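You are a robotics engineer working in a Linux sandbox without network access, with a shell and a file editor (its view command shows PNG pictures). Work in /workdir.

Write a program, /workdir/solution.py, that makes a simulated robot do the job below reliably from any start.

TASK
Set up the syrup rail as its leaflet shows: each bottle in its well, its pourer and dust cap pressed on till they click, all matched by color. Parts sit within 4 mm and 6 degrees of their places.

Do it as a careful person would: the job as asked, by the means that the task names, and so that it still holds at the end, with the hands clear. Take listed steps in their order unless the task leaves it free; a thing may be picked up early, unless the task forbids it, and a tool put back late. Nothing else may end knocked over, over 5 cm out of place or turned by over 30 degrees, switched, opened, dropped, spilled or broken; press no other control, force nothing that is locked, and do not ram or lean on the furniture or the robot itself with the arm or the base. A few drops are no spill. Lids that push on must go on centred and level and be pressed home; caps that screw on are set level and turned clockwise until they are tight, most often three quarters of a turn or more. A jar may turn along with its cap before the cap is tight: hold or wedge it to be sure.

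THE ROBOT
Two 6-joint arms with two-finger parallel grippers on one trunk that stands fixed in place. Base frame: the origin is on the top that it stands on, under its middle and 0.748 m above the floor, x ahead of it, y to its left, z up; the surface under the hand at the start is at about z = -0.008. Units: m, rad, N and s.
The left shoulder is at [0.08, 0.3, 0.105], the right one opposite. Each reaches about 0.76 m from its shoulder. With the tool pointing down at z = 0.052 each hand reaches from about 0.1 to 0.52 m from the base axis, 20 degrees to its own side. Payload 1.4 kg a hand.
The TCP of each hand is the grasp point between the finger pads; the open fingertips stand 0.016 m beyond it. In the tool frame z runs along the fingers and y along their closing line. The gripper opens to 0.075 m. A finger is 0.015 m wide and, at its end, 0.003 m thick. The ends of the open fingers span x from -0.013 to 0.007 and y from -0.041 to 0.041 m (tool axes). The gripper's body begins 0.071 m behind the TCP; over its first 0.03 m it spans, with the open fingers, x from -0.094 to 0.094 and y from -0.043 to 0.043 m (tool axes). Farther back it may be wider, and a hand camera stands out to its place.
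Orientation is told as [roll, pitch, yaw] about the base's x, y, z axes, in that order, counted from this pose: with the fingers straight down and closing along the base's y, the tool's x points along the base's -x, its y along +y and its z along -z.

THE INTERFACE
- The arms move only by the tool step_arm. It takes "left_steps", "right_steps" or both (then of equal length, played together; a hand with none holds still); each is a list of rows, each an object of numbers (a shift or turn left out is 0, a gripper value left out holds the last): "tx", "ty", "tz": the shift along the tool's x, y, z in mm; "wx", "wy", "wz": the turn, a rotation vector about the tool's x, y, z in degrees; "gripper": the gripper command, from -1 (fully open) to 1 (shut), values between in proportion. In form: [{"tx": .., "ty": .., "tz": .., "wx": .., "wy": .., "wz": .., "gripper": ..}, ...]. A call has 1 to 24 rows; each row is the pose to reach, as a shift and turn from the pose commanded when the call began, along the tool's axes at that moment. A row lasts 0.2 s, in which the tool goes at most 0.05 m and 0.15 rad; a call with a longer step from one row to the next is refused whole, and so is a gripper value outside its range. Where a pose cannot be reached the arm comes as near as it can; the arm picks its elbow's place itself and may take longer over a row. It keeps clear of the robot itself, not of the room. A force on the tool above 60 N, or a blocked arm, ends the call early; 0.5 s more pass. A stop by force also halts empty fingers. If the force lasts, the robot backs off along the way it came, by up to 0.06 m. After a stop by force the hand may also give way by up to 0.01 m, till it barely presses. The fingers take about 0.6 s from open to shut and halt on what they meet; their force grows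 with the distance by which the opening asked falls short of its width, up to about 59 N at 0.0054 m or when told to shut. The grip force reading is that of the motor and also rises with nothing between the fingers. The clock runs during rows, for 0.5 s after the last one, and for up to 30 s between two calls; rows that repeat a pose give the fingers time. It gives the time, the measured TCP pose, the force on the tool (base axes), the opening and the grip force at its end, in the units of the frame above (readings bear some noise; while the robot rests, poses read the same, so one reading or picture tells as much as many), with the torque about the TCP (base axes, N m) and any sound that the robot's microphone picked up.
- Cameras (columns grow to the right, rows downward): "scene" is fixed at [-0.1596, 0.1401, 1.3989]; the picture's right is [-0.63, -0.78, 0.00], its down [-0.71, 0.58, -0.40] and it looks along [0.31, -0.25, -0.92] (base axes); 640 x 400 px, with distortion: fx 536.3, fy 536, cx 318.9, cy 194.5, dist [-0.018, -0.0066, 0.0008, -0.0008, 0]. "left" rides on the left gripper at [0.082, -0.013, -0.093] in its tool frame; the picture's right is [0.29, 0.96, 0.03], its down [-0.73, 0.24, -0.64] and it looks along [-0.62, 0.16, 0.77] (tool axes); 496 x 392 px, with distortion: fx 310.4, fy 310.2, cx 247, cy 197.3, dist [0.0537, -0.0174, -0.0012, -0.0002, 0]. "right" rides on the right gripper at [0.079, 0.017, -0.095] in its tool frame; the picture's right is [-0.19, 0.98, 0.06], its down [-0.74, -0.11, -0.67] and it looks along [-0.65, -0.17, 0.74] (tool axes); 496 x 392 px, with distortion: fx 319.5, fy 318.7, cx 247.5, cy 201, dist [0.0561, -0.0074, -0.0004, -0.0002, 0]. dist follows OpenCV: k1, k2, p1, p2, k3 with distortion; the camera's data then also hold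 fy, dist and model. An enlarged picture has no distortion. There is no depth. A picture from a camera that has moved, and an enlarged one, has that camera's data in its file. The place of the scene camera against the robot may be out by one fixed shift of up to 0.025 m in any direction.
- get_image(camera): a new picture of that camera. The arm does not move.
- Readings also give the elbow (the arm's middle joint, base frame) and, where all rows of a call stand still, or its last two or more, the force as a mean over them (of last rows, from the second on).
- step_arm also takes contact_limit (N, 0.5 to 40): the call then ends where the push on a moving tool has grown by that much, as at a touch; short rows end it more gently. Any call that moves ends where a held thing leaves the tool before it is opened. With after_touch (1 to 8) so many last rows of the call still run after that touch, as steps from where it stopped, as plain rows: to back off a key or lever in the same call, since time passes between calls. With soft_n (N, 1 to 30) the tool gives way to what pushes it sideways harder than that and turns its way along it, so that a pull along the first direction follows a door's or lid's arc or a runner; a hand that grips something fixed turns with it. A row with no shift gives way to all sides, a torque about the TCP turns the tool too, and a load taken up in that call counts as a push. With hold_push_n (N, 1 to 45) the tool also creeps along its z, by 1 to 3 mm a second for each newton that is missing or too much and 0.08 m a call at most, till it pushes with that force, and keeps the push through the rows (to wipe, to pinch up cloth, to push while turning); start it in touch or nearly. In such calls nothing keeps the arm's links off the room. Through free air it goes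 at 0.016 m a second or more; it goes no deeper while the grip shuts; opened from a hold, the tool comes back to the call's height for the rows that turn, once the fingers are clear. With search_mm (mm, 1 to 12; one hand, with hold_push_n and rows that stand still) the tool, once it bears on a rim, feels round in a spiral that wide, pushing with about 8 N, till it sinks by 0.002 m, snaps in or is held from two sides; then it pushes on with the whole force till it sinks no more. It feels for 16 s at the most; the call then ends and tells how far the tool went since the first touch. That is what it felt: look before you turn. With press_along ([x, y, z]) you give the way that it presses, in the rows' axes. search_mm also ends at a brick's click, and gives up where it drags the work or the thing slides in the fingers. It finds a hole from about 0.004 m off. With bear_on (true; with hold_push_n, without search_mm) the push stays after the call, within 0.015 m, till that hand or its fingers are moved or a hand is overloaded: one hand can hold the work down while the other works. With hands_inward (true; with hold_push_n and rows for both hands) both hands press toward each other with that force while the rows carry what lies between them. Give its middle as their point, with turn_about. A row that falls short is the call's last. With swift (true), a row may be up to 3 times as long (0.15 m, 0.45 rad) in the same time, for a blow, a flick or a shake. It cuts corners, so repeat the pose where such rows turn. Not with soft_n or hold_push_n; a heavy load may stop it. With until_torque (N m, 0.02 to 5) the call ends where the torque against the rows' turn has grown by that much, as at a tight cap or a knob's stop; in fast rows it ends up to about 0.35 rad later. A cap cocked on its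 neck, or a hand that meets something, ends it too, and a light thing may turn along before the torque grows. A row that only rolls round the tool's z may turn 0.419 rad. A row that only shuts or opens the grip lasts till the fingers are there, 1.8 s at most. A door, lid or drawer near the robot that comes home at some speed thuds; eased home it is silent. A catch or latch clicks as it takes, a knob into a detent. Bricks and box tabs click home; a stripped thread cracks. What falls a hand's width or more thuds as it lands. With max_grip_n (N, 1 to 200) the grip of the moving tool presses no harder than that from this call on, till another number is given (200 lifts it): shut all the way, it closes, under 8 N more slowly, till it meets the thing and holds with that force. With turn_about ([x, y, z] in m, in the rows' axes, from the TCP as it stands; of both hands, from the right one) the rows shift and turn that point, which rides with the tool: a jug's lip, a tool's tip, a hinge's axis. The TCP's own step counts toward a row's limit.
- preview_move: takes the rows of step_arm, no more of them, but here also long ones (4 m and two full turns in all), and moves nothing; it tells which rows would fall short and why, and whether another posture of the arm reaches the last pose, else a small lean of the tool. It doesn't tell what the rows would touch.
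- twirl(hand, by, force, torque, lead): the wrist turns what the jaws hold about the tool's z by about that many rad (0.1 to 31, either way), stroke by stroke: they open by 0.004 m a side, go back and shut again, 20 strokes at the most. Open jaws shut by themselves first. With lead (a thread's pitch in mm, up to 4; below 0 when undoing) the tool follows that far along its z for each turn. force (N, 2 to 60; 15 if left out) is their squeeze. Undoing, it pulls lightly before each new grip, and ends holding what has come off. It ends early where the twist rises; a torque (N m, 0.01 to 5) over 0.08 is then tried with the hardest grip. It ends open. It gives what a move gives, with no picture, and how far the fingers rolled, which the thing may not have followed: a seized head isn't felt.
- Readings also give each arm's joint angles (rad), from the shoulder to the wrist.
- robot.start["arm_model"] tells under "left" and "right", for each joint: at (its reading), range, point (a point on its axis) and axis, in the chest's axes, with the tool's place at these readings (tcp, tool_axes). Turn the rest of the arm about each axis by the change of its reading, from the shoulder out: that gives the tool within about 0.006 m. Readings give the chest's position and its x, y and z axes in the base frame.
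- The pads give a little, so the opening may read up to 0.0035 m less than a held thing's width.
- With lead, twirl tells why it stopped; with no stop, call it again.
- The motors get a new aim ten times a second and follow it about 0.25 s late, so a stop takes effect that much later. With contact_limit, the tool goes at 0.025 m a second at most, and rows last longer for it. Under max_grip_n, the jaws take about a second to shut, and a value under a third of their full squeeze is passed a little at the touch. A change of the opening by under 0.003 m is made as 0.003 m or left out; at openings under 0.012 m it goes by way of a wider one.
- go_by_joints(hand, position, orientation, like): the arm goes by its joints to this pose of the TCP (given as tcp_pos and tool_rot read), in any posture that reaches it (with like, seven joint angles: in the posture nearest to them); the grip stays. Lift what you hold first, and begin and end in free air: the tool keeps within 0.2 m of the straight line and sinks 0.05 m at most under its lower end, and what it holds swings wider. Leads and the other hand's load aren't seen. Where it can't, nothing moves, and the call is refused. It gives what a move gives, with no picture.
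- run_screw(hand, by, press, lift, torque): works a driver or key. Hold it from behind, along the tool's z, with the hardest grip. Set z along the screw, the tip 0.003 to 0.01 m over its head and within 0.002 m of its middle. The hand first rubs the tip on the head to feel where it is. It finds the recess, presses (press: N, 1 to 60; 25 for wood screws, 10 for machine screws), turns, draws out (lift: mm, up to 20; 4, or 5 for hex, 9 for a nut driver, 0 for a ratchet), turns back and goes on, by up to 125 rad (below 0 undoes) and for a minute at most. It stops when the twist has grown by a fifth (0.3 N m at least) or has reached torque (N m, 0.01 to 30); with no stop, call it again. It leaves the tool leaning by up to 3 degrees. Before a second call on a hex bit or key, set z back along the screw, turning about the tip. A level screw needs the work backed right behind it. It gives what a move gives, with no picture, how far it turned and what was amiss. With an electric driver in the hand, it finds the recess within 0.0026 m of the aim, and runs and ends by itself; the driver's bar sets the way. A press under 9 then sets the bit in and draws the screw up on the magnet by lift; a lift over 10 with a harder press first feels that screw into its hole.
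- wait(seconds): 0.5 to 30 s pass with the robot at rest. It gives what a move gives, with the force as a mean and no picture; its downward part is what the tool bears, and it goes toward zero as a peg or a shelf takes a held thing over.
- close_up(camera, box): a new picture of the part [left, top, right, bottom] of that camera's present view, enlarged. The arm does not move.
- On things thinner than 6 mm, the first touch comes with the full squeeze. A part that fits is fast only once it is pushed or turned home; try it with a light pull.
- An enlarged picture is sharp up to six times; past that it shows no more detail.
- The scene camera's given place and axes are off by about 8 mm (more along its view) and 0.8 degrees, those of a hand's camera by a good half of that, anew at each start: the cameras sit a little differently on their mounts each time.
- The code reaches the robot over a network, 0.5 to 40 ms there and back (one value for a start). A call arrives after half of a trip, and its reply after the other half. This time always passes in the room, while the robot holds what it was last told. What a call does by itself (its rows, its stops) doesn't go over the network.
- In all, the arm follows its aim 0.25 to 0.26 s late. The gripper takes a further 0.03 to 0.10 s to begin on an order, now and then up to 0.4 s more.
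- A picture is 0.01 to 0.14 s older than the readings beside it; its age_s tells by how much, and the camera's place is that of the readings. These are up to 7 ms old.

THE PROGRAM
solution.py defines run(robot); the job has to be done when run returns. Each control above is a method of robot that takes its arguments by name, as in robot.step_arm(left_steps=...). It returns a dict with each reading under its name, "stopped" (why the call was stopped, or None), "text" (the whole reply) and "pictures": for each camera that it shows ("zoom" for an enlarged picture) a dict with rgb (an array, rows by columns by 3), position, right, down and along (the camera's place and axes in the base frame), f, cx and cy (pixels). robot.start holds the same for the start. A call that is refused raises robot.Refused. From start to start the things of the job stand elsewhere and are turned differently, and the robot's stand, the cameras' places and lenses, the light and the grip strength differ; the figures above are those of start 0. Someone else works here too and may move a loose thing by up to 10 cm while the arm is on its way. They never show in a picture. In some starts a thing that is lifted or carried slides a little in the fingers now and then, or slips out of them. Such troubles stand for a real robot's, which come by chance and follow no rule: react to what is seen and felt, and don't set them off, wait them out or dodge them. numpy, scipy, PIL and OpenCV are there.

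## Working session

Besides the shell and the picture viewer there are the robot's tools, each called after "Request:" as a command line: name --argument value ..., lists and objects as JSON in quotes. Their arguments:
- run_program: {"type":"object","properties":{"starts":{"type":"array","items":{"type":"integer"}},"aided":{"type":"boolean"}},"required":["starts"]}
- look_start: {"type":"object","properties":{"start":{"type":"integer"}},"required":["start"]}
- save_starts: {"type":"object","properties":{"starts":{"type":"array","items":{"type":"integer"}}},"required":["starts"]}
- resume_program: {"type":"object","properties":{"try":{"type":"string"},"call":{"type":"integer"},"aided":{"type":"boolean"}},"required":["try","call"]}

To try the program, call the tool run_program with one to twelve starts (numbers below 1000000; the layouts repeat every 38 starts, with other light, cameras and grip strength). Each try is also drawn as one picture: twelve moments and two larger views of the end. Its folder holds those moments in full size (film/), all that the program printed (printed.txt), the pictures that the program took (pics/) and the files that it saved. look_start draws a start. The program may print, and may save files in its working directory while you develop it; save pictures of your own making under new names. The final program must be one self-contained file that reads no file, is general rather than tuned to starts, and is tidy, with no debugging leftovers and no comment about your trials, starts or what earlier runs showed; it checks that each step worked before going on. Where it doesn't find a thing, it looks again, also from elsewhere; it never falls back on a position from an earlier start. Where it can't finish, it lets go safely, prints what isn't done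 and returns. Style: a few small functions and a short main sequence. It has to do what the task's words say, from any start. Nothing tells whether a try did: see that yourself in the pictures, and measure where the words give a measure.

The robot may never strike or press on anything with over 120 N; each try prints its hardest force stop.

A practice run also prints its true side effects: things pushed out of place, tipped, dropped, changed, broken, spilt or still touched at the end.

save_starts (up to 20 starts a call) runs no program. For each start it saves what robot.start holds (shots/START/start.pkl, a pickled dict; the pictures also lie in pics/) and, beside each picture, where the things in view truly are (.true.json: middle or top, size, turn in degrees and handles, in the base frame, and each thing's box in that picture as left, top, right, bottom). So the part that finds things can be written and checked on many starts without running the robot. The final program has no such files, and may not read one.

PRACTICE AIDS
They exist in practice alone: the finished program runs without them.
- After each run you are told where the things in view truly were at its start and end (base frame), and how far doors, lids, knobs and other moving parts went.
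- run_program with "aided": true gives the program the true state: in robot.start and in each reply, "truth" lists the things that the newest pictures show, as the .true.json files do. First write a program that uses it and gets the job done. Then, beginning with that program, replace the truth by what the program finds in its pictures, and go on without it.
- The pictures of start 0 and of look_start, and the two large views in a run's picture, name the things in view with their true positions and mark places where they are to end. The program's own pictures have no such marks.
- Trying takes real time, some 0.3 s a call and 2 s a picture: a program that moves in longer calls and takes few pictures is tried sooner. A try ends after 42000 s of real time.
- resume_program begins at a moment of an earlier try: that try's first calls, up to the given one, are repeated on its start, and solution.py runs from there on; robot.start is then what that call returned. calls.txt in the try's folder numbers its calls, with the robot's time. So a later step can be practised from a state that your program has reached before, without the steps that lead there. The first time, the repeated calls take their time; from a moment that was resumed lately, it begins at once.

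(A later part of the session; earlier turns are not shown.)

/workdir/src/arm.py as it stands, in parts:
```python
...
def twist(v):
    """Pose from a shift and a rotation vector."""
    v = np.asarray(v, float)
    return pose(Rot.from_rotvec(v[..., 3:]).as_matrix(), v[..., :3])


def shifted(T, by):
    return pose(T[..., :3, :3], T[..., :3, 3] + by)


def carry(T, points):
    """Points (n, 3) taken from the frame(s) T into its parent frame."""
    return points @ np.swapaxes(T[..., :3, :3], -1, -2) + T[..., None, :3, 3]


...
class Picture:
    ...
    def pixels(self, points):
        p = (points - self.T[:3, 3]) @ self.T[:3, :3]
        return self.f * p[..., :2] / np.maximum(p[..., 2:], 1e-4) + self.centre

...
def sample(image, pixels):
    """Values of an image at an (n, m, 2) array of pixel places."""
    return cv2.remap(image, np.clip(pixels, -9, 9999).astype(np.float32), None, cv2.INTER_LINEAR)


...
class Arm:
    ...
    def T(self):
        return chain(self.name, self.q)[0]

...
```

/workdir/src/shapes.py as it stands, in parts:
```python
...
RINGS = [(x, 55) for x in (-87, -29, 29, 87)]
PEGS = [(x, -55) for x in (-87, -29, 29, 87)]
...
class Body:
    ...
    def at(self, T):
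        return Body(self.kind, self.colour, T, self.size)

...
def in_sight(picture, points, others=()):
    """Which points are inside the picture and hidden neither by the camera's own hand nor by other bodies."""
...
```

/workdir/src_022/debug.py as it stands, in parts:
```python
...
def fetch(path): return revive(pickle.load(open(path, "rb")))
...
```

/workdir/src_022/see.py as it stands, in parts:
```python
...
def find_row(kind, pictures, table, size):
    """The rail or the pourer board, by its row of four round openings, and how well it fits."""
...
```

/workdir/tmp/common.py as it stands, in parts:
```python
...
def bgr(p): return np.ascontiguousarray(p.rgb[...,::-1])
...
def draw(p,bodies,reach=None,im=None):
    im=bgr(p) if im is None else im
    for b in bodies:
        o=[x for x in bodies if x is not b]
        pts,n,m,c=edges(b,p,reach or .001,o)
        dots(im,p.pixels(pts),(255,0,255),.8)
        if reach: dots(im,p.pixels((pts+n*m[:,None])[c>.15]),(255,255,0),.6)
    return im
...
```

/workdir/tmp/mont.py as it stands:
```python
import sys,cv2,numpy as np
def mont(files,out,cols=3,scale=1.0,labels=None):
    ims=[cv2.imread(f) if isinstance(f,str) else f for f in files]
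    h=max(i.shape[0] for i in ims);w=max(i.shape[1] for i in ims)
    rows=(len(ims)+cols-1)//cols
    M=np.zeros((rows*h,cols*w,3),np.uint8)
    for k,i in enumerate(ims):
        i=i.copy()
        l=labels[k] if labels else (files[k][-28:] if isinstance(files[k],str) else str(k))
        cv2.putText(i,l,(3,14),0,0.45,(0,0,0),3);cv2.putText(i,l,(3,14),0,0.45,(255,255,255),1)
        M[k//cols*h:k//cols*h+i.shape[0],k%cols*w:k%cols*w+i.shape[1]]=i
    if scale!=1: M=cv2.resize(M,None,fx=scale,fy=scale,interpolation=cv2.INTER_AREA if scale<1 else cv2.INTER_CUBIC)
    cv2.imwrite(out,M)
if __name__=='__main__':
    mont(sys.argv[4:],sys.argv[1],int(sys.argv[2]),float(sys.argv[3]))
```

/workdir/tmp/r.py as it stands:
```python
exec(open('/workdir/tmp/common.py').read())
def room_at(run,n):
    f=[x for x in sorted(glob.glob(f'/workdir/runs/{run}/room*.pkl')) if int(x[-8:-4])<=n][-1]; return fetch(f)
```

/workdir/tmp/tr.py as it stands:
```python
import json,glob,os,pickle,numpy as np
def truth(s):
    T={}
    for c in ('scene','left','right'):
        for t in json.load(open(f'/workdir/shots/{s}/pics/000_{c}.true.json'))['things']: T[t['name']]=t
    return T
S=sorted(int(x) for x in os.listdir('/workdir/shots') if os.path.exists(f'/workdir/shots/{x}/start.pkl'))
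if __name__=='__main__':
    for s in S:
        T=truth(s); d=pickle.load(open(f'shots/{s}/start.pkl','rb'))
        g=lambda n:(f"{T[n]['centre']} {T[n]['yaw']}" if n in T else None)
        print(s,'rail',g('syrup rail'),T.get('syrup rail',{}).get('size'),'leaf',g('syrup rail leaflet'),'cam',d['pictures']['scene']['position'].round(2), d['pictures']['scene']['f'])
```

```bash
cd /workdir && cat src/job.py; cat tmp/sum.py
```

```text
# ---------------------------------------------------------------- looking closely

def two_views(arm, part, heights, near, skip, around=None):
    """Two postures, some way apart, that show a stretch of a part well; the second is the nearer to `around`."""
    q, ways, share = arm.viewpoints(part.span(*heights), near, 1.8 * near, skip, around)
    sideways = np.linalg.norm(np.cross(unit(ways), part.T[:3, 2]), axis=1)
    merit = 6 * share + 3 * sideways.clip(0, 0.6) + unit(ways)[:, 2].clip(0, 0.8) - strain(q) - np.linalg.norm(ways, axis=1) / near
    second = np.argmax(merit - (0 if around is None else 2 * np.linalg.norm(q - around, axis=1)))
    apart = np.arccos((unit(ways) @ unit(ways[second])).clip(-1, 1))
    return q[[np.argmax(merit - ((apart - 0.7) / 0.3) ** 2 - 0.6 * np.linalg.norm(q - q[second], axis=1)), second]]


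def inspect(room, arm, name):
    """Look closely at a loose part and at what lies around it; follow it if it has been moved."""
    for _ in range(3):
        part, close, wide = room.things[name], [], []
        height, _, length = BAND[part.kind]
        for q in two_views(arm, part, (-0.015 + 0.04 * part.upright, length + 0.015), 0.14 + 0.5 * length, (name,)):
            arm.go(q)
            arm.rest(0.8)
            close.append(arm.look(part.point(length / 2), 0.6 * length + 0.02))
            wide.append(arm.look(margin=0.004).without(room.leaflet))
        found, score = recognise(part.kind, part.colour, part.size, part.point(height), close)
        show("inspect", close, part, found, score)
        if score > 0.1 and np.linalg.norm(found.point(height) - part.point(height)) < 0.025:
            room.put(found)
            refit_neighbours(room, found, wide)
            room.level(found)
            return found
        moved = [other for other in loose_parts(room, wide, part.colour) if other.name == name]
        if not moved:
            break
        room.put(moved[0])
    raise Lost(f"the {name} is not where it was")


def refit_neighbours(room, part, pictures):
    """Note anew where the things stand that are close to a part."""
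    middle = part.point(BAND[part.kind][0])
    for thing in list(room.things.values()):
        if thing is part or (thing.kind, thing.colour) in room.placed or min(s.distance(middle) for s in thing.solids()) > 0.1:
            continue
        if thing.kind == "board":
            found, score = fit(thing, pictures, (0.008, 0.006, 0.004, 0.002, 0.002), (0.01, 0.01, 0.005, 0, 0, 0.03, 0))
        elif thing.kind in BAND and all(in_sight(p, thing.span(0, BAND[thing.kind][2])).mean() > 0.7 for p in pictures):
            found, score = recognise(thing.kind, thing.colour, thing.size, thing.point(BAND[thing.kind][0]), pictures)
        else:
            continue
        if score > 0.15:
            room.put(found)


def see_held(arm):
    """Note how the part sits between the fingers, also if it has slid or swung there."""
    part = arm.held.at(arm.T @ arm.held.T)
    length = BAND[part.kind][2]
    picture = arm.look(part.point(length / 2), 0.55 * length + 0.012)
    found, score = part, 0.0
    for swing, slip in itertools.product((0, -0.3, 0.3), (0, -0.008, 0.008)):
        guess = part.at(arm.T @ twist([0, 0, 0, 0, swing, 0]) @ arm.held.T @ twist([0, 0, slip, 0, 0, 0]))
        match = fit(guess, [picture], np.geomspace(0.006, 0.0008, 6), (0.0005, 0.004, 0.008, 0.2, 0.02, 0, 0))
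        found, score = max((found, score), match, key=lambda pair: pair[1])
        if score > 0.28:
            break
    show("held", [picture], part, found, score)
    if score < 0.13:
        raise Trouble(f"the {part.name} does not sit well in the fingers")
    arm.held = found.at(arm.mount @ np.linalg.inv(picture.T) @ found.T)


# ---------------------------------------------------------------- taking a part and setting it down

SQUEEZE = {"bottle": 200, "pourer": 200, "cap": 30}


def nudge(arm, T, within=0.0007, free=True):
    """Glide to a pose, and again while the readings tell that the tool is a little off; gives how far off it stays."""
    for _ in range(3):
        arm.glide(T, free=free)
        off = np.linalg.norm(arm.T[:3, 3] - T[:3, 3])
        if off < within or off > 0.007 and not free:
            break
    return off


def see_ahead(room, arm, part):
    """A part as it is seen before the open fingers, unless the rail hides it."""
    length = BAND[part.kind][2]
    picture = arm.look(part.point(length / 2), 0.55 * length + 0.014).without(room.rail_block())
    if in_sight(picture, part.span(0, length)).mean() < 0.3:
        return part
    found, score = locate(part, [picture], 0.008, (0.03, 0.03, 0))
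    show("hover", [picture], part, found, score)
    if score < 0.16:
        raise Trouble(f"the {part.name} is not under the hand")
    return found


def withdraw(arm, part):
    """Open the fingers a little and draw them off a part."""
    arm.set_grip(arm.width + 2 * PLAY + 0.002)
    arm.glide(back_off(arm.T, STAND_OFF[part.kind]), 0.04, free=False)


def grasp(room, move, part):
    """Close in on a part by sight and grip it."""
    arm, grip, stand_off = move.arm, np.linalg.inv(part.T) @ move.start, STAND_OFF[part.kind]
    arm.set_grip(opening(part, move.hold))
    arm.go(arm.solve(back_off(move.start, stand_off))[0])
    arm.feel_friction()
    for share in (0.9, 0.55):
        arm.glide(back_off(part.T @ grip, share * stand_off))
        part = see_ahead(room, arm, part)
    off = nudge(arm, part.T @ grip, 0.0015, free=False)
    log("at grip", (np.linalg.inv(arm.T) @ part.T @ grip)[:3, 3] * 1000)
    if off < 0.004:
        arm.set_grip(0, max_grip_n=SQUEEZE[part.kind])
    log("width", arm.width * 1000, move.hold.width * part.size * 1000, arm.reply[arm.name + "_finger_force"])
    if not -0.0042 < arm.width - move.hold.width * part.size < 0.002:
        arm.set_grip(opening(part, move.hold))
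        arm.glide(back_off(arm.T, stand_off), free=False)
        arm.shunned.append(arm.solve(move.start)[0])
        raise Trouble(f"the fingers missed the {part.name}")
    held = np.linalg.inv(arm.T) @ part.T
    arm.held = room.things.pop(part.name).at(frame(held[:3, 3] * [1, 0, 1], held[:3, 2] * [1, 0, 1], [0, 1, 0]))


def lift(arm):
    """Raise a part that was just gripped: straight up if it stands, else also away from what is near."""
    aside = 0.0 if arm.held.at(arm.T @ arm.held.T).upright else 0.015
    ways = np.r_[[0.04 * UP], 0.04 * UP + aside * TURNS[::4, :3, 0]]
    q, margin = arm.solve(shifted(arm.T, np.r_[0.3 * ways, ways]))
    merit = np.minimum(arm.clearance(q), np.minimum(margin, 0.008)).reshape(2, -1).sum(0)
    arm.glide(shifted(arm.T, ways[np.argmax(merit + 0.003 * (np.arange(len(ways)) == 0))]), free=False)
    see_held(arm)


def let_go(room, arm):
    part, arm.held = arm.held.at(arm.T @ arm.held.T), None
    room.put(part)
    withdraw(arm, part)


def set_down(room, arm, T):
    """Lower the held part to a pose of the tool and on until it rests, and let go."""
    arm.go(arm.solve(shifted(T, 0.035 * UP))[0])
    arm.feel_friction()
    for height in np.arange(0.004, -0.02, -0.005):
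        arm.glide(shifted(T, height * UP), free=False)
        if arm.T[2, 3] - T[2, 3] - height > 0.0035:
            break
    log("set down", height, (arm.T[2, 3] - T[2, 3]) * 1000)
    let_go(room, arm)


def bringing(arm, goal, like):
    """The tool's pose, turned as nearly as can be like another, that has the held part at a goal."""
    return frame(goal.T[:3, 3], goal.T[:3, 2], like[:3, :3] @ arm.held.T[:3, 0]) @ np.linalg.inv(arm.held.T)


def put_aside(room, arm, taken):
    """After a trouble, set the held part down on bare table, or else where it was taken; note if it has fallen."""
    for _ in range(4):
        try:
            arm.rest(1.0)
            if not arm.held or arm.width < 0.003:
                break
            arm.glide(shifted(arm.T, 0.01 * UP), free=False)
            places = [(*placing(arm, laid, False), tight) for laid, tight in resting_places(room, arm.held, [arm], 16)]
            set_down(room, arm, min(places + [(4.0, taken, 0.0)], key=lambda place: place[0] + place[2])[1])
        except Trouble as trouble:
            log("ASIDE", trouble)
    if arm.held:
        arm.held, room.surveyed = None, False


# ---------------------------------------------------------------- seating a part

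BELOW = {"pourer": "bottle", "cap": "pourer"}
# Shifts in mm, away from the camera and across its view, at which an opening is felt for.
TRIES = [(0, 0), (-2.5, 0), (2.5, 0), (0, 2.5), (0, -2.5), (-5, 0), (5, 0), (-3, 2.5), (3, -2.5), (3, 2.5), (-3, -2.5), (-7.5, 0), (7.5, 0)]


def see_rail(room, arm, seat, around):
    """Look from two sides at what is to take the held part, and note where the rail is now."""
    rail, pictures = room.things["rail"], []
    below = room.seat(BELOW[seat.kind], seat.colour) if seat.kind in BELOW else rail
    heights = {"bottle": (0.03, 0.045), "pourer": (-0.055, 0.03), "cap": (-0.035, 0.035)}[seat.kind]
    for q in two_views(arm, seat, heights, 0.19, ("rail", f"{seat.colour} bottle", below.name), around):
        arm.go(q)
        arm.rest(0.8)
        pictures.append(arm.look(seat.point(np.mean(heights)), 0.08).without(arm.held.at(arm.T @ arm.held.T)))
    others = [thing for thing in (room.seat(*part) for part in room.placed) if thing.colour != seat.colour]
    found, score = locate(below, pictures, 0.014, (0, 0, 0.03), others)
    show("rail", pictures, below, found, score)
    if score < 0.14:
        raise Lost("the rail is not where it was")
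    room.put(found if below is rail else rail.at(shifted(rail.T, found.T[:3, 3] - below.T[:3, 3])))


def aim(room, arm, like):
    """The tool's pose that has the held part home, from a look at it and at the part that is to take it."""
    see_held(arm)
    kind, colour = arm.held.kind, arm.held.colour
    if kind in BELOW:
        below = room.seat(BELOW[kind], colour)
        picture = arm.look(room.seat(kind, colour).point(0.005), 0.045).without(arm.held.at(arm.T @ arm.held.T))
        found, score = locate(below, [picture], 0.006)
        show("aim", [picture], below, found, score)
        if score < 0.1:
            raise Lost(f"the {below.name} is not under the {kind}")
        room.put(room.things["rail"].at(shifted(room.things["rail"].T, found.T[:3, 3] - below.T[:3, 3])))
    return bringing(arm, room.seat(kind, colour), like)


def press(arm, forces, sway):
    """Push the held part straight down, harder by steps and with a sideways sway, until it clicks; tells whether it did."""
    q, clicks, turns, before = arm.q, arm.clicks, np.arange(5) * np.pi / 2.5, 0.0
    give = jacobian(arm.name, q, (arm.T @ arm.held.T)[:3, 3]) / STIFFNESS
    try:
        for force in forces:
            rise = np.linspace(-before * UP, -force * UP, 2 + int((force - before) / 3))
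            pushes = np.r_[rise, -force * UP + sway * np.c_[np.cos(turns), np.sin(turns), 0 * turns], rise[-1:]]
            arm.play(np.tile(q, (len(pushes), 1)), arm.drag.mean(0) + pushes @ give)
            log("  pressed", force, arm.reply[arm.name + "_force"], (arm.T[:3, 3] - chain(arm.name, q)[0][:3, 3]) * 1000)
            before = force
            if arm.clicks > clicks:
                break
        arm.play(np.tile(arm.q, (7, 1)), np.linspace(arm.command - arm.reading, arm.drag.mean(0), 7))
    except Barred:
        arm.rest()
    return arm.clicks > clicks


def press_home(arm):
    limit = firmest(arm, arm.T)
    return press(arm, np.r_[np.arange(9, limit - 1, 4), limit], 1.5)


def enter(arm, home, depth):
    """Lower the held part into its opening, trying round about where it lands on the rim; tells whether it went in."""
    toward = frame(UP, UP, home[:3, 2] - home[:3, 0])[:3, :2] / 1000
    for offset in TRIES:
        nudge(arm, shifted(home, toward @ offset + (depth + 0.005) * UP))
        log("  above", np.array(offset), (arm.T[:3, 3] - home[:3, 3] - depth * UP) * 1000, gap(arm))
        arm.glide(shifted(home, toward @ offset + (depth - 0.016) * UP), free=False)
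        log("  down", (arm.T[:3, 3] - home[:3, 3] - depth * UP) * 1000, gap(arm))
        if arm.T[2, 3] - home[2, 3] > depth - 0.007:
            press(arm, [3.0], 2.5)
            log("  swayed", (arm.T[:3, 3] - home[:3, 3] - depth * UP) * 1000, gap(arm))
        if arm.T[2, 3] - home[2, 3] < depth - 0.007:
            arm.glide(shifted(arm.T, (home[2, 3] - arm.T[2, 3] - 0.004) * UP), free=False)
            press(arm, [4.0], 1.5)
            log("  lowered", (arm.T[:3, 3] - home[:3, 3]) * 1000, gap(arm))
            if arm.T[2, 3] - home[2, 3] < 0.009:
                return True
        arm.glide(shifted(arm.T, (home[2, 3] - arm.T[2, 3] + depth + 0.008) * UP), free=False)
    return False


def seat_part(room, arm):
    """Bring the held part over its seat, put it in and press it home."""
    part = arm.held.kind, arm.held.colour
    depth = (MOUTH[part[0]] - SEAT[part[0]]) * arm.held.size
    cost, like = placing(arm, room.seat(*part), True)
    if cost > 15:
        raise Trouble(f"the {arm.held.name} is held askew")
    over = lambda: arm.solve(shifted(bringing(arm, room.seat(*part), like), (depth + 0.016) * UP))[0]
    see_rail(room, arm, room.seat(*part), over())
    arm.go(over())
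    arm.feel_friction()
    arm.glide(shifted(aim(room, arm, like), (depth + 0.007) * UP))
    clicks = arm.clicks
    if not enter(arm, aim(room, arm, like), depth):
        arm.shunned.append(arm.solve(like)[0])
        raise Trouble(f"the {arm.held.name} does not go in")
    room.placed.add(part)
    try:
        if part[0] == "bottle" or arm.clicks > clicks or press_home(arm):
            room.done.add(part)
    finally:
        log("  after", gap(arm))
        let_go(room, arm)
        room.put(room.seat(*part))


# ---------------------------------------------------------------- the job

def press_again(room, part):
    """Grip a part that is in its seat but has not clicked from farther above, and press it harder."""
    move = choose(room, plan_press, part)
    grasp(room, move, part)
    try:
        if press_home(move.arm):
            room.done.add((part.kind, part.colour))
    finally:
        log("  after", gap(move.arm))
        let_go(room, move.arm)
        room.put(part)
    move.arm.shunned.append(move.arm.solve(move.start)[0])


def advance(room, part):
    """Make the next move of a loose part."""
    arm = plan(room, part).arm
    room.work_with(arm)
    part = inspect(room, arm, part.name)
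    move = choose(room, plan, part)
    grasp(room, move, part)
    taken = move.arm.T
    try:
        lift(move.arm)
        if move.goal:
            set_down(room, move.arm, bringing(move.arm, move.goal, move.end))
        else:
            seat_part(room, move.arm)
    except Trouble:
        put_aside(room, move.arm, taken)
        raise


def install(room, kind):
    """Seat all four parts of a kind, each time trying the one that has given the least trouble."""
    troubles, shunned = dict.fromkeys(COLOURS, 0.0), {}
    while troubles:
        colour = min(troubles, key=lambda c: int(troubles[c]))
        name = f"{colour} {kind}"
        for arm in room.arms.values():
            arm.shunned = shunned.setdefault((arm, colour), [])
        try:
            if not room.surveyed or name not in room.things:
                survey(room)
            if name not in room.things:
                raise Trouble(f"the {name} was not found")
            (press_again if (kind, colour) in room.placed else advance)(room, room.things[name])
            troubles[colour] += 0.3
        except Trouble as trouble:
            log("TROUBLE", trouble)
            room.surveyed &= not isinstance(trouble, Lost)
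            troubles[colour] += 1
        if (kind, colour) in room.done:
            del troubles[colour]
        elif troubles[colour] > 6:
            raise Trouble(f"the {name} could not be seated")


def run(robot):
    room = DEBUG["room"] = Room(robot)
    try:
        raise_arms(room)
        learn_arms(room)
        for kind in BAND:
            install(room, kind)
    except Trouble as trouble:
        print("Not finished:", trouble)
    room.work_with(None)
    finish(room)
import sys,glob,re,collections
# one line per try: moves and troubles
for d in sorted(glob.glob(f'/workdir/runs/{sys.argv[1]}*')):
    L=[l.strip() for l in open(d+'/printed.txt') if l.strip()]; out=[]; last=''; pecks=0; force=''
    for l in L:
        w=l.split()
        if m:=re.search(r'\[(\d+)\] (\w+) ',l): last=m.group(1)
        if ' MOVE ' in l: out.append(f"|{last}:{w[3][0]}{w[4][0]}{w[5][0].upper()}{float(w[7]):.0f}/{w[9]}"+('' if 'seat' in l else '>')); pecks=0
        elif 'TROUBLE' in l: out.append('!'+last+' '+' '.join(w[2:])[-34:]+'! ')
        elif ' above ' in l:
            pecks+=1
            if pecks>1: out.append('p')
        elif ' pressed ' in l and force: out.append(f' {force}{float(w[2]):.0f}'); force=''
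        elif 'heard' in l:
            if 'snap' in l or 'click' in l: force='*'
            else: out.append(' '+w[-1].upper())
        elif ' found ' in l: out.append(f' S{len(w)-2}')
        elif ' END ' in l: out.append(f' END {w[3]} {w[0]}s')
        elif 'Error' in l or 'Refused' in l: out.append(' '+l[:80])
    print(d.split('/')[-1],''.join(out))
```

```bash
cd /workdir && cat tmp/p1.py tmp/s5.py tmp/common.py; ls runs | tail -20; ls runs/022_start20 | grep -v '^s0' ; df -h . | tail -1
```

```text
exec(open('/workdir/tmp/common.py').read())
from tr import truth,S
import collections
r=fetch('runs/018_start17/room.pkl')
def layout(s,rng):
    T=truth(s)
    if 'syrup rail' not in T: return None
    t=T['syrup rail']; size=t['size'][0]/.29; r.things={}; r.placed=set(); r.heaps=[]; r.order=list(COLOURS)
    r.table=t['centre'][2]-.0225*size
    r.put(Body('rail',None,flat(*t['centre'][:2],r.table,np.radians(t['yaw'])),size))
    if 'pourer board' in T:
        t=T['pourer board']; r.put(Body('board',None,flat(*t['centre'][:2],r.table-.002,np.radians(t['yaw'])),size))
    L=T.get('syrup rail leaflet',dict(centre=[.56,-.15],yaw=-90,size=[.34,.15,.25])); FL=flat(*L['centre'][:2],r.table,np.radians(L['yaw'])); w,dp,h=L['size']
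    r.leaflet=Hull(carry(FL,np.array([[x*w/2,y,z] for x in(-1,1) for y,z in((-dp/2,-.01),(dp/2,-.01),(dp/2,h),(dp/2-.04,h))])))
    free=(GROUND[...,0]>.1)&(GROUND[...,1]<.33)&(GROUND[...,1]>-.7)
    if 'syrup bottle board' in T:
        t=T['syrup bottle board']; free&=Solid(flat(*t['centre'][:2],0,np.radians(t['yaw'])),[0,0,0],[.1*size,.1*size,1]).distance(GROUND)>0
    r.bare=cv2.distanceTransform(free.astype(np.uint8),cv2.DIST_L2,3)*CELL
    for n,t in T.items():
        k,c=kc(n)
        if k in BAND and c:
            a=np.radians(t['yaw']+90+180*rng.integers(2)); ti=np.radians(t['tilt']); ax=np.array([np.sin(ti)*np.cos(a),np.sin(ti)*np.sin(a),np.cos(ti)])
            r.put(Body(k,c,frame(t['centre']-ax*BAND[k][2]*size/2,ax),size))
    for a in r.arms.values(): a.zero_error=np.zeros(6); a.reading=a.command=PARK; a.shunned=[]
    r.worktop=Hull([[x,y,z] for x,y in [t.T[:2,3] for t in r.things.values()]+[(.06,-.3),(.06,.3)] for z in(-1,1)])
    return r
def FP(k,c):
    m=plan_press(r,r.seat(k,c)); return round(firmest(m.arm,m.end)) if m.arm else 0
if __name__=='__main__':
  for s in (S if len(sys.argv)<2 else map(int,sys.argv[1].split(','))):
    if not layout(s,np.random.default_rng(s)): continue
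    out=[];t0=time.time()
    for k in BAND:
        for c in COLOURS:
            n=f'{c} {k}'; o=''
            if n in r.things:
                for i in range(3):
                    m=plan(r,r.things[n]); G=np.linalg.inv(m.start)@r.things[n].T
                    o+=f'{m.arm.name[0]}{m.cost:.0f}'+(f'/{np.degrees(np.arctan2(-G[0,2],-G[2,2])):.0f}'+(f'({firmest(m.arm,m.end):.0f},{FP(k,c)})' if k!='bottle' else '') if m.goal is None else '>' if m.hold.seats else '»')
                    if m.goal is None or m.cost==np.inf: break
                    r.put(m.goal)
            else: o='(%.0f)'%min(c.min() for c,_ in options(r,r.seat(k,c),True).values())
            out.append(o); r.placed.add((k,c)); r.put(r.seat(k,c))
        out.append('|')
    print(s,*out,'%.0fs'%(time.time()-t0),flush=True)
exec(open('/workdir/tmp/r.py').read())
def judge(tag,pics,rail,tr,done=set(),order=None):
    r=types.SimpleNamespace(things={'rail':rail},done=done,table=rail.T[2,3],order=order); r.seat=lambda k,c:Room.seat(r,k,c)
    got={p.name:p for c in COLOURS for p in loose_parts(r,pics,c)}; out=[]; M=DEBUG.pop("m")
    for k in BAND:
        for c in COLOURS:
            n=f'{c} {k}'
            if (k,c) in done: continue
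            if n not in got: out.append(f'[{n} MISSING]'); continue
            g=got[n]; o=f'{c[0]}{k[0]}{g.score*100:.0f}'
            if n in tr:
                t=tr[n]; e=np.linalg.norm(middle_of(g)-t['centre']); dt=abs(np.degrees(np.arccos(g.T[2,2]))-t['tilt'])
                if e>.03 or dt>15: o+=f'[BAD {e*1000:.0f}mm {dt:.0f}deg]'
            out.append(o+'/%.0f'%(100*max([0]+[s for s,b,_ in M if b.name==n and np.linalg.norm(middle_of(b)-middle_of(g))>.03])))
    print(tag,*out,flush=True)
if __name__=='__main__':
  for s in sys.argv[1].split(','):
    d=load(f'runs/009_start{s}'); tr={short(n):t for n,t in d['truth'].items()}; L=d['truth']['syrup rail leaflet']
    FL=flat(*L['centre'][:2],0,np.radians(L['yaw'])); w,dp,h=L['size']
    H=Hull(carry(FL,np.array([[x*w/2,y,z] for x in(-1,1) for y,z in((-dp/2,-.01),(dp/2,-.01),(dp/2,h),(dp/2-.04,h))])))
    pics=[p.without(H) for p in d['sweep']]; rail,sc=find_row('rail',pics,-.005,1.0)
    judge(f'{s} rail {sc:.2f} {rail.size/tr["rail"]["size"][0]*.29:.3f}',pics,rail,tr)
import sys,pickle,glob,time,types,os
sys.path[:0]=['/workdir/tmp']
os.environ.setdefault('OMP_NUM_THREADS','1');os.environ.setdefault('OPENBLAS_NUM_THREADS','1')
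from mont import mont
for _f in ['kin','arm','calib','shapes','see','room','plan','job','debug']:
    _p=f'/workdir/src/{_f}.py'
    if os.path.exists(_p): exec(compile(open(_p).read(),_p,'exec'))
np.set_printoptions(precision=2,suppress=True,linewidth=220)
def P(d):
    p=Picture.__new__(Picture); p.__dict__.update(d); p.__dict__.setdefault('hand','scene'); return p
def load(run):
    d=pickle.load(open(run+'/log.pkl','rb'))
    for k in('scene','sweep','cal'): d[k]=[P(x) for x in d[k]]
    arms={}
    for h in SIDE:
        a=Arm.__new__(Arm); a.name=h; a.told_mount=a.mount=d['mount'][h]; a.zero_error=np.zeros(6); a.give=GIVE; arms[h]=a
        if 'arms' in d: a.__dict__.update(d['arms'][h])
    d['arms']=arms
    d['close']=[P(x) for x in d.get('close',[])]
    for p in d['scene']: p.blocks=[]
    for p in d['close']+d['sweep']+d['cal']:
        p.blocks=[Hull(carry(p.T@np.linalg.inv(arms[p.hand].mount), b)) for b in hand_blocks(p.width,.0015)]
    return d
def bgr(p): return np.ascontiguousarray(p.rgb[...,::-1])
def dots(im,uv,c=(0,255,0),r=1):
    for u in np.asarray(uv).reshape(-1,2):
        if abs(u).max()<5000: cv2.circle(im,(int(u[0]*16+.5),int(u[1]*16+.5)),int(r*16),c,-1,cv2.LINE_AA,4)
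    return im

def draw(p,bodies,reach=None,im=None):
    im=bgr(p) if im is None else im
    for b in bodies:
        o=[x for x in bodies if x is not b]
        pts,n,m,c=edges(b,p,reach or .001,o)
        dots(im,p.pixels(pts),(255,0,255),.8)
        if reach: dots(im,p.pixels((pts+n*m[:,None])[c>.15]),(255,255,0),.6)
    return im
COL={'mint':'green','grenadine':'red','honey':'yellow','curacao':'blue'}
def kc(name):
    w=name.split(); return w[-1],COL.get(w[0],w[0] if w[0] in COLOURS else None)
015_start17
015_start6
016_start17
017_start17
018_start17
019_start2
019_start22
020_start2
021_start2
022_start11
022_start13
022_start19
022_start2
022_start20
022_start30
022_start4
022_start7
023_start7
024_start4
025_start4
calls.txt
film
film.png
pics
printed.txt
room0195.pkl
room0254.pkl
room0308.pkl
room0371.pkl
room0498.pkl
room0591.pkl
room0623.pkl
room0754.pkl
room0773.pkl
room0782.pkl
room0810.pkl
solution.py
sweep0195.pkl
sweep0498.pkl
sweep0591.pkl
sweep0754.pkl
/dev/vda        252G  4.7G   77G   6% /
```

```bash
cd /workdir && cat tmp/r.py; (timeout 500 python tmp/p1.py 2,7,4 > tmp/p1.out 2>&1 &) ; cat > tmp/b1.py <<'E'
exec(open('/workdir/tmp/common.py').read())
from tr import truth
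for d in sorted(glob.glob('runs/022_*')):
    s=int(d.split('start')[1]); f=sorted(glob.glob(d+'/sweep*.pkl'))[0]
    pics=fetch(f); T=truth(s)
    rail,sc=find_row('rail',pics,0,1.0)
    b,sb=find_row('board',pics,rail.T[2,3],rail.size)
    t=T.get('pourer board')
    print(s,round(sc,2),round(sb,2),b.T[:2,3],np.degrees(np.arctan2(b.T[1,0],b.T[0,0])).round(0), t and (np.round(t['centre'][:2],3),t['yaw']),flush=True)
E
timeout 550 python tmp/b1.py; cat tmp/p1.out
```

```text
exec(open('/workdir/tmp/common.py').read())
def room_at(run,n):
    f=[x for x in sorted(glob.glob(f'/workdir/runs/{run}/room*.pkl')) if int(x[-8:-4])<=n][-1]; return fetch(f)
11 0.69 0.41 [ 0.29 -0.52] -101.0 (array([ 0.28, -0.52]), -102.0)
13 0.56 0.24 [ 0.56 -0.32] 109.0 (array([ 0.46, -0.36]), -72.0)
19 0.56 0.32 [ 0.33 -0.17] -89.0 (array([ 0.35, -0.17]), -88.0)
2 0.67 0.28 [ 0.33 -0.24] -82.0 (array([ 0.32, -0.26]), -84.0)
20 0.7 0.29 [ 0.46 -0.48] 81.0 (array([ 0.35, -0.47]), -100.0)
30 0.67 0.43 [ 0.29 -0.4 ] -100.0 (array([ 0.28, -0.4 ]), -101.0)
4 0.54 0.39 [ 0.33 -0.43] -98.0 (array([ 0.32, -0.44]), -100.0)
7 0.62 0.3 [ 0.26 -0.42] -113.0 (array([ 0.29, -0.42]), -112.0)
2 l0/45 l1/20 l1/15 l1/15 | r5/80(20,42) r1/40(39,42) r3/75(23,42) r1/40(34,42) | r4/65(25,42) r5»r2/60(23,42) r5/90(22,42) r6>r3/70(24,42) | 29s
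```

```bash
cd /workdir && cat > tmp/b2.py <<'E'
exec(open('/workdir/tmp/common.py').read())
from tr import truth
ims=[]
for s in (13,20):
    d=f'runs/022_start{s}'; f=sorted(glob.glob(d+'/sweep*.pkl'))[0]
    pics=fetch(f); T=truth(s)
    rail,sc=find_row('rail',pics,0,1.0)
    _fit=fit; R=[]
    def fit(b,v,*a,**k):
        r=_fit(b,v,*a,**k); R.append((r,v)); return r
    b,sb=find_row('board',pics,rail.T[2,3],rail.size); fit=_fit
    for (b,sc),v in R: print(s,b.T[:3,3],np.degrees(np.arctan2(b.T[1,0],b.T[0,0])).round(0),round(sc,3))
    for i in (0,3):
        (b,sc),v=R[i]
        for p,sh in zip(v,b.shifts): ims.append(draw(p,[b.at(shifted(b.T,sh))],.003))
mont(ims,'tmp/a.png',4) if mont.__code__.co_argcount>=3 else None
E
cat tmp/mont.py; timeout 550 python tmp/b2.py; cat tmp/p1.out
```

```text
import sys,cv2,numpy as np
def mont(files,out,cols=3,scale=1.0,labels=None):
    ims=[cv2.imread(f) if isinstance(f,str) else f for f in files]
    h=max(i.shape[0] for i in ims);w=max(i.shape[1] for i in ims)
    rows=(len(ims)+cols-1)//cols
    M=np.zeros((rows*h,cols*w,3),np.uint8)
    for k,i in enumerate(ims):
        i=i.copy()
        l=labels[k] if labels else (files[k][-28:] if isinstance(files[k],str) else str(k))
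        cv2.putText(i,l,(3,14),0,0.45,(0,0,0),3);cv2.putText(i,l,(3,14),0,0.45,(255,255,255),1)
        M[k//cols*h:k//cols*h+i.shape[0],k%cols*w:k%cols*w+i.shape[1]]=i
    if scale!=1: M=cv2.resize(M,None,fx=scale,fy=scale,interpolation=cv2.INTER_AREA if scale<1 else cv2.INTER_CUBIC)
    cv2.imwrite(out,M)
if __name__=='__main__':
    mont(sys.argv[4:],sys.argv[1],int(sys.argv[2]),float(sys.argv[3]))
13 [ 0.56 -0.32 -0.01] 109.0 0.241
13 [ 0.46 -0.35 -0.01] -71.0 0.241
13 [ 0.46 -0.35 -0.01] -71.0 0.241
13 [ 0.46 -0.35 -0.01] -71.0 0.238
13 [ 0.56 -0.32 -0.01] 109.0 0.241
13 [ 0.56 -0.32 -0.01] 109.0 0.241
20 [ 0.46 -0.48 -0.01] 81.0 0.292
20 [ 0.46 -0.48 -0.01] 81.0 0.293
20 [ 0.35 -0.46 -0.02] -99.0 0.241
20 [ 0.35 -0.46 -0.02] -100.0 0.213
20 [ 0.35 -0.46 -0.02] -100.0 0.235
20 [ 0.46 -0.48 -0.01] 81.0 0.293
2 l0/45 l1/20 l1/15 l1/15 | r5/80(20,42) r1/40(39,42) r3/75(23,42) r1/40(34,42) | r4/65(25,42) r5»r2/60(23,42) r5/90(22,42) r6>r3/70(24,42) | 29s
```

View /workdir/tmp/a.png

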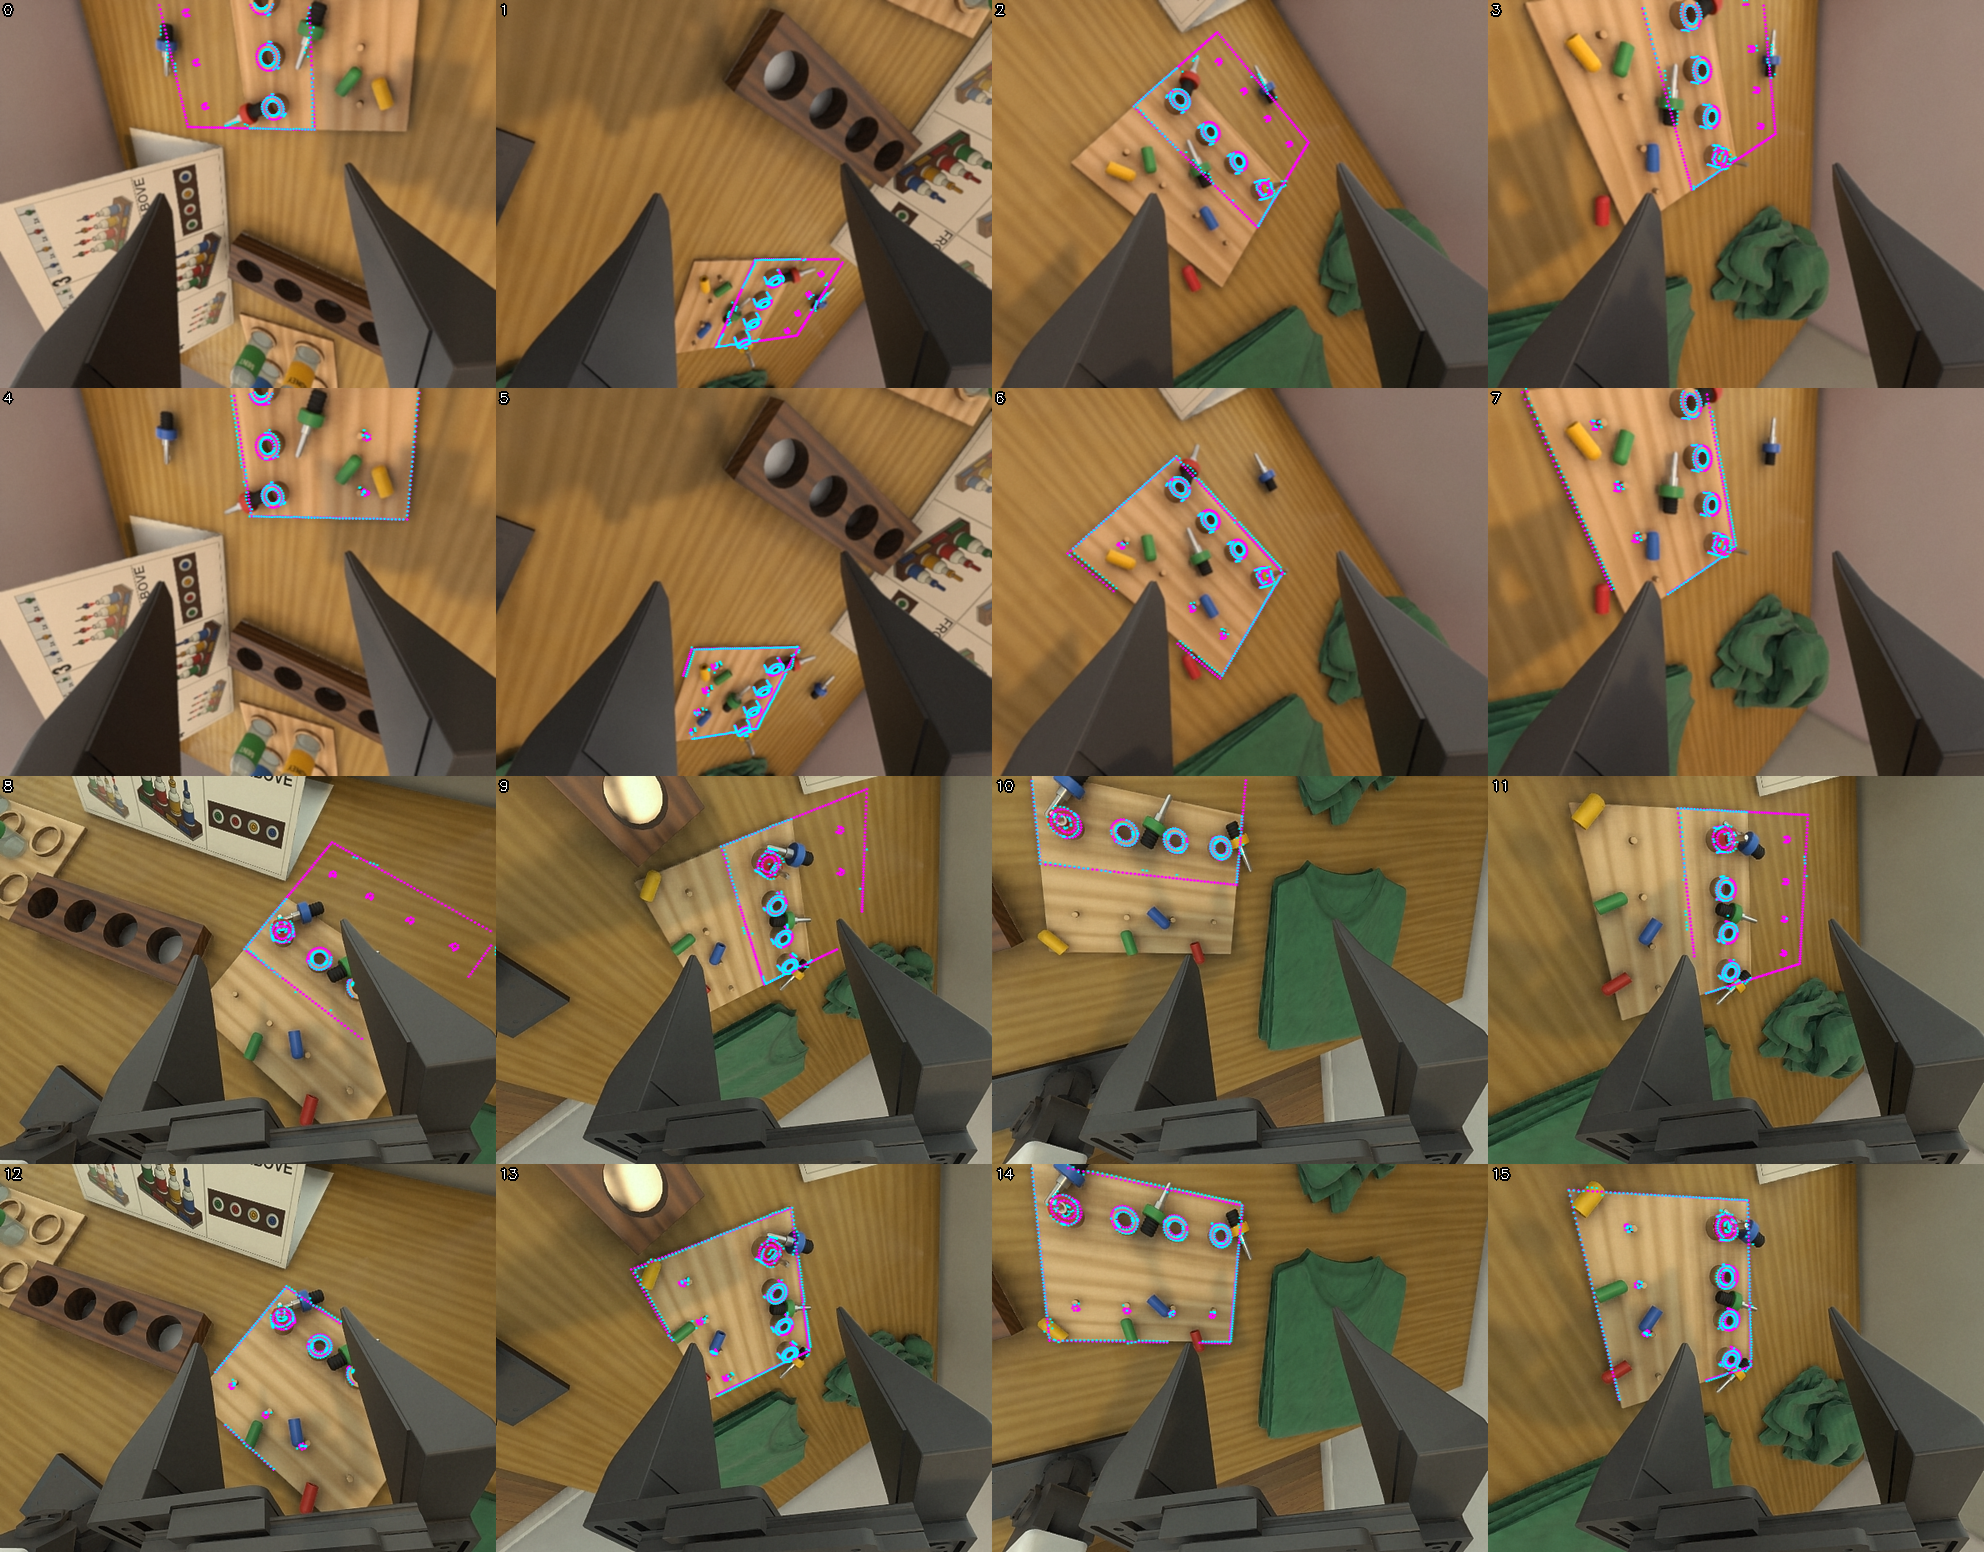

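```bash
cd /workdir && cat tmp/p1.out
```

```text
2 l0/45 l1/20 l1/15 l1/15 | r5/80(20,42) r1/40(39,42) r3/75(23,42) r1/40(34,42) | r4/65(25,42) r5»r2/60(23,42) r5/90(22,42) r6>r3/70(24,42) | 29s
```

```bash
cd /workdir && cat > tmp/b3.py <<'E'
exec(open('/workdir/tmp/common.py').read())
from tr import truth,S
print([ (s,round(truth(s)['pourer board']['yaw']),np.round(np.array(truth(s)['pourer board']['size'])/truth(s)['pourer board']['size'][0]*240).tolist()) for s in S if 'pourer board' in truth(s)])
ims=[]; PL=PLATE.copy()
for s in (13,20,7):
    d=f'runs/022_start{s}'; f=sorted(glob.glob(d+'/sweep*.pkl'))[0]
    pics=fetch(f); T=truth(s)
    rail,sc=find_row('rail',pics,0,1.0)
    PLATE=PL[:0]
    b,sb=find_row('board',pics,rail.T[2,3],rail.size)
    if b.T[1,0]>0: b=b.at(b.T@twist([0,.11*b.size,0,0,0,np.pi]))
    print(s,rail.size,T['pourer board']['size'][0]/.24,rail.T[2,3],b.T[2,3])
    u,v=np.meshgrid(np.arange(-150,150,.7),np.arange(130,-130,-.7))
    pl=carry(b.T,np.stack([u,v,8+0*u],-1).reshape(-1,3)*b.size/1000).reshape(*u.shape,3)
    for p in sorted(pics,key=lambda p:-in_sight(p,pl[::20,::20].reshape(-1,3)).mean())[:4]:
        im=sample(bgr(p),p.pixels(pl)); 
        cv2.rectangle(im,(int(30/.7),int(30/.7)),(int(270/.7),int(230/.7)),(255,0,255),1)
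        for x,y in RINGS: cv2.circle(im,(int((x+150)/.7),int((130-y)/.7)),20,(255,0,255),1)
        for x,y in PEGS: cv2.circle(im,(int((x+150)/.7),int((130-y)/.7)),5,(255,0,255),1)
        ims.append(im)
mont(ims,'tmp/a.png',4,.8)
E
timeout 550 python tmp/b3.py
```

```text
[(0, -102, [240.0, 200.0, 28.0]), (1, -104, [240.0, 200.0, 28.0]), (2, -84, [240.0, 200.0, 28.0]), (3, -79, [240.0, 201.0, 28.0]), (4, -100, [240.0, 200.0, 28.0]), (5, -78, [240.0, 200.0, 28.0]), (6, -77, [240.0, 200.0, 28.0]), (7, -112, [240.0, 200.0, 28.0]), (8, -96, [240.0, 200.0, 28.0]), (9, -113, [240.0, 200.0, 28.0]), (11, -102, [240.0, 200.0, 28.0]), (12, -90, [240.0, 200.0, 28.0]), (13, -72, [240.0, 200.0, 28.0]), (14, -112, [240.0, 201.0, 28.0]), (15, -81, [240.0, 200.0, 28.0]), (16, -96, [240.0, 200.0, 28.0]), (17, -90, [240.0, 199.0, 28.0]), (19, -88, [240.0, 200.0, 28.0]), (20, -100, [240.0, 200.0, 28.0]), (21, -68, [240.0, 200.0, 28.0]), (23, -78, [240.0, 200.0, 28.0]), (24, -78, [240.0, 200.0, 28.0]), (25, -79, [240.0, 200.0, 28.0]), (27, -98, [240.0, 200.0, 28.0]), (28, -93, [240.0, 200.0, 28.0]), (29, -83, [240.0, 200.0, 28.0]), (30, -101, [240.0, 199.0, 28.0]), (31, -61, [240.0, 200.0, 28.0]), (33, -80, [240.0, 201.0, 28.0]), (34, -104, [240.0, 200.0, 28.0]), (35, -109, [240.0, 200.0, 28.0]), (36, -104, [240.0, 200.0, 28.0]), (37, -103, [240.0, 199.0, 28.0])]
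13 0.9642932842663111 0.9666666666666668 -0.007586639215280177 -0.007557382600397659
20 1.0568085930263695 1.0583333333333333 -0.011347692718875146 -0.012563876447673082
7 0.9910369390737567 1.0041666666666667 0.0005063660390678421 0.0013522397002160224
```

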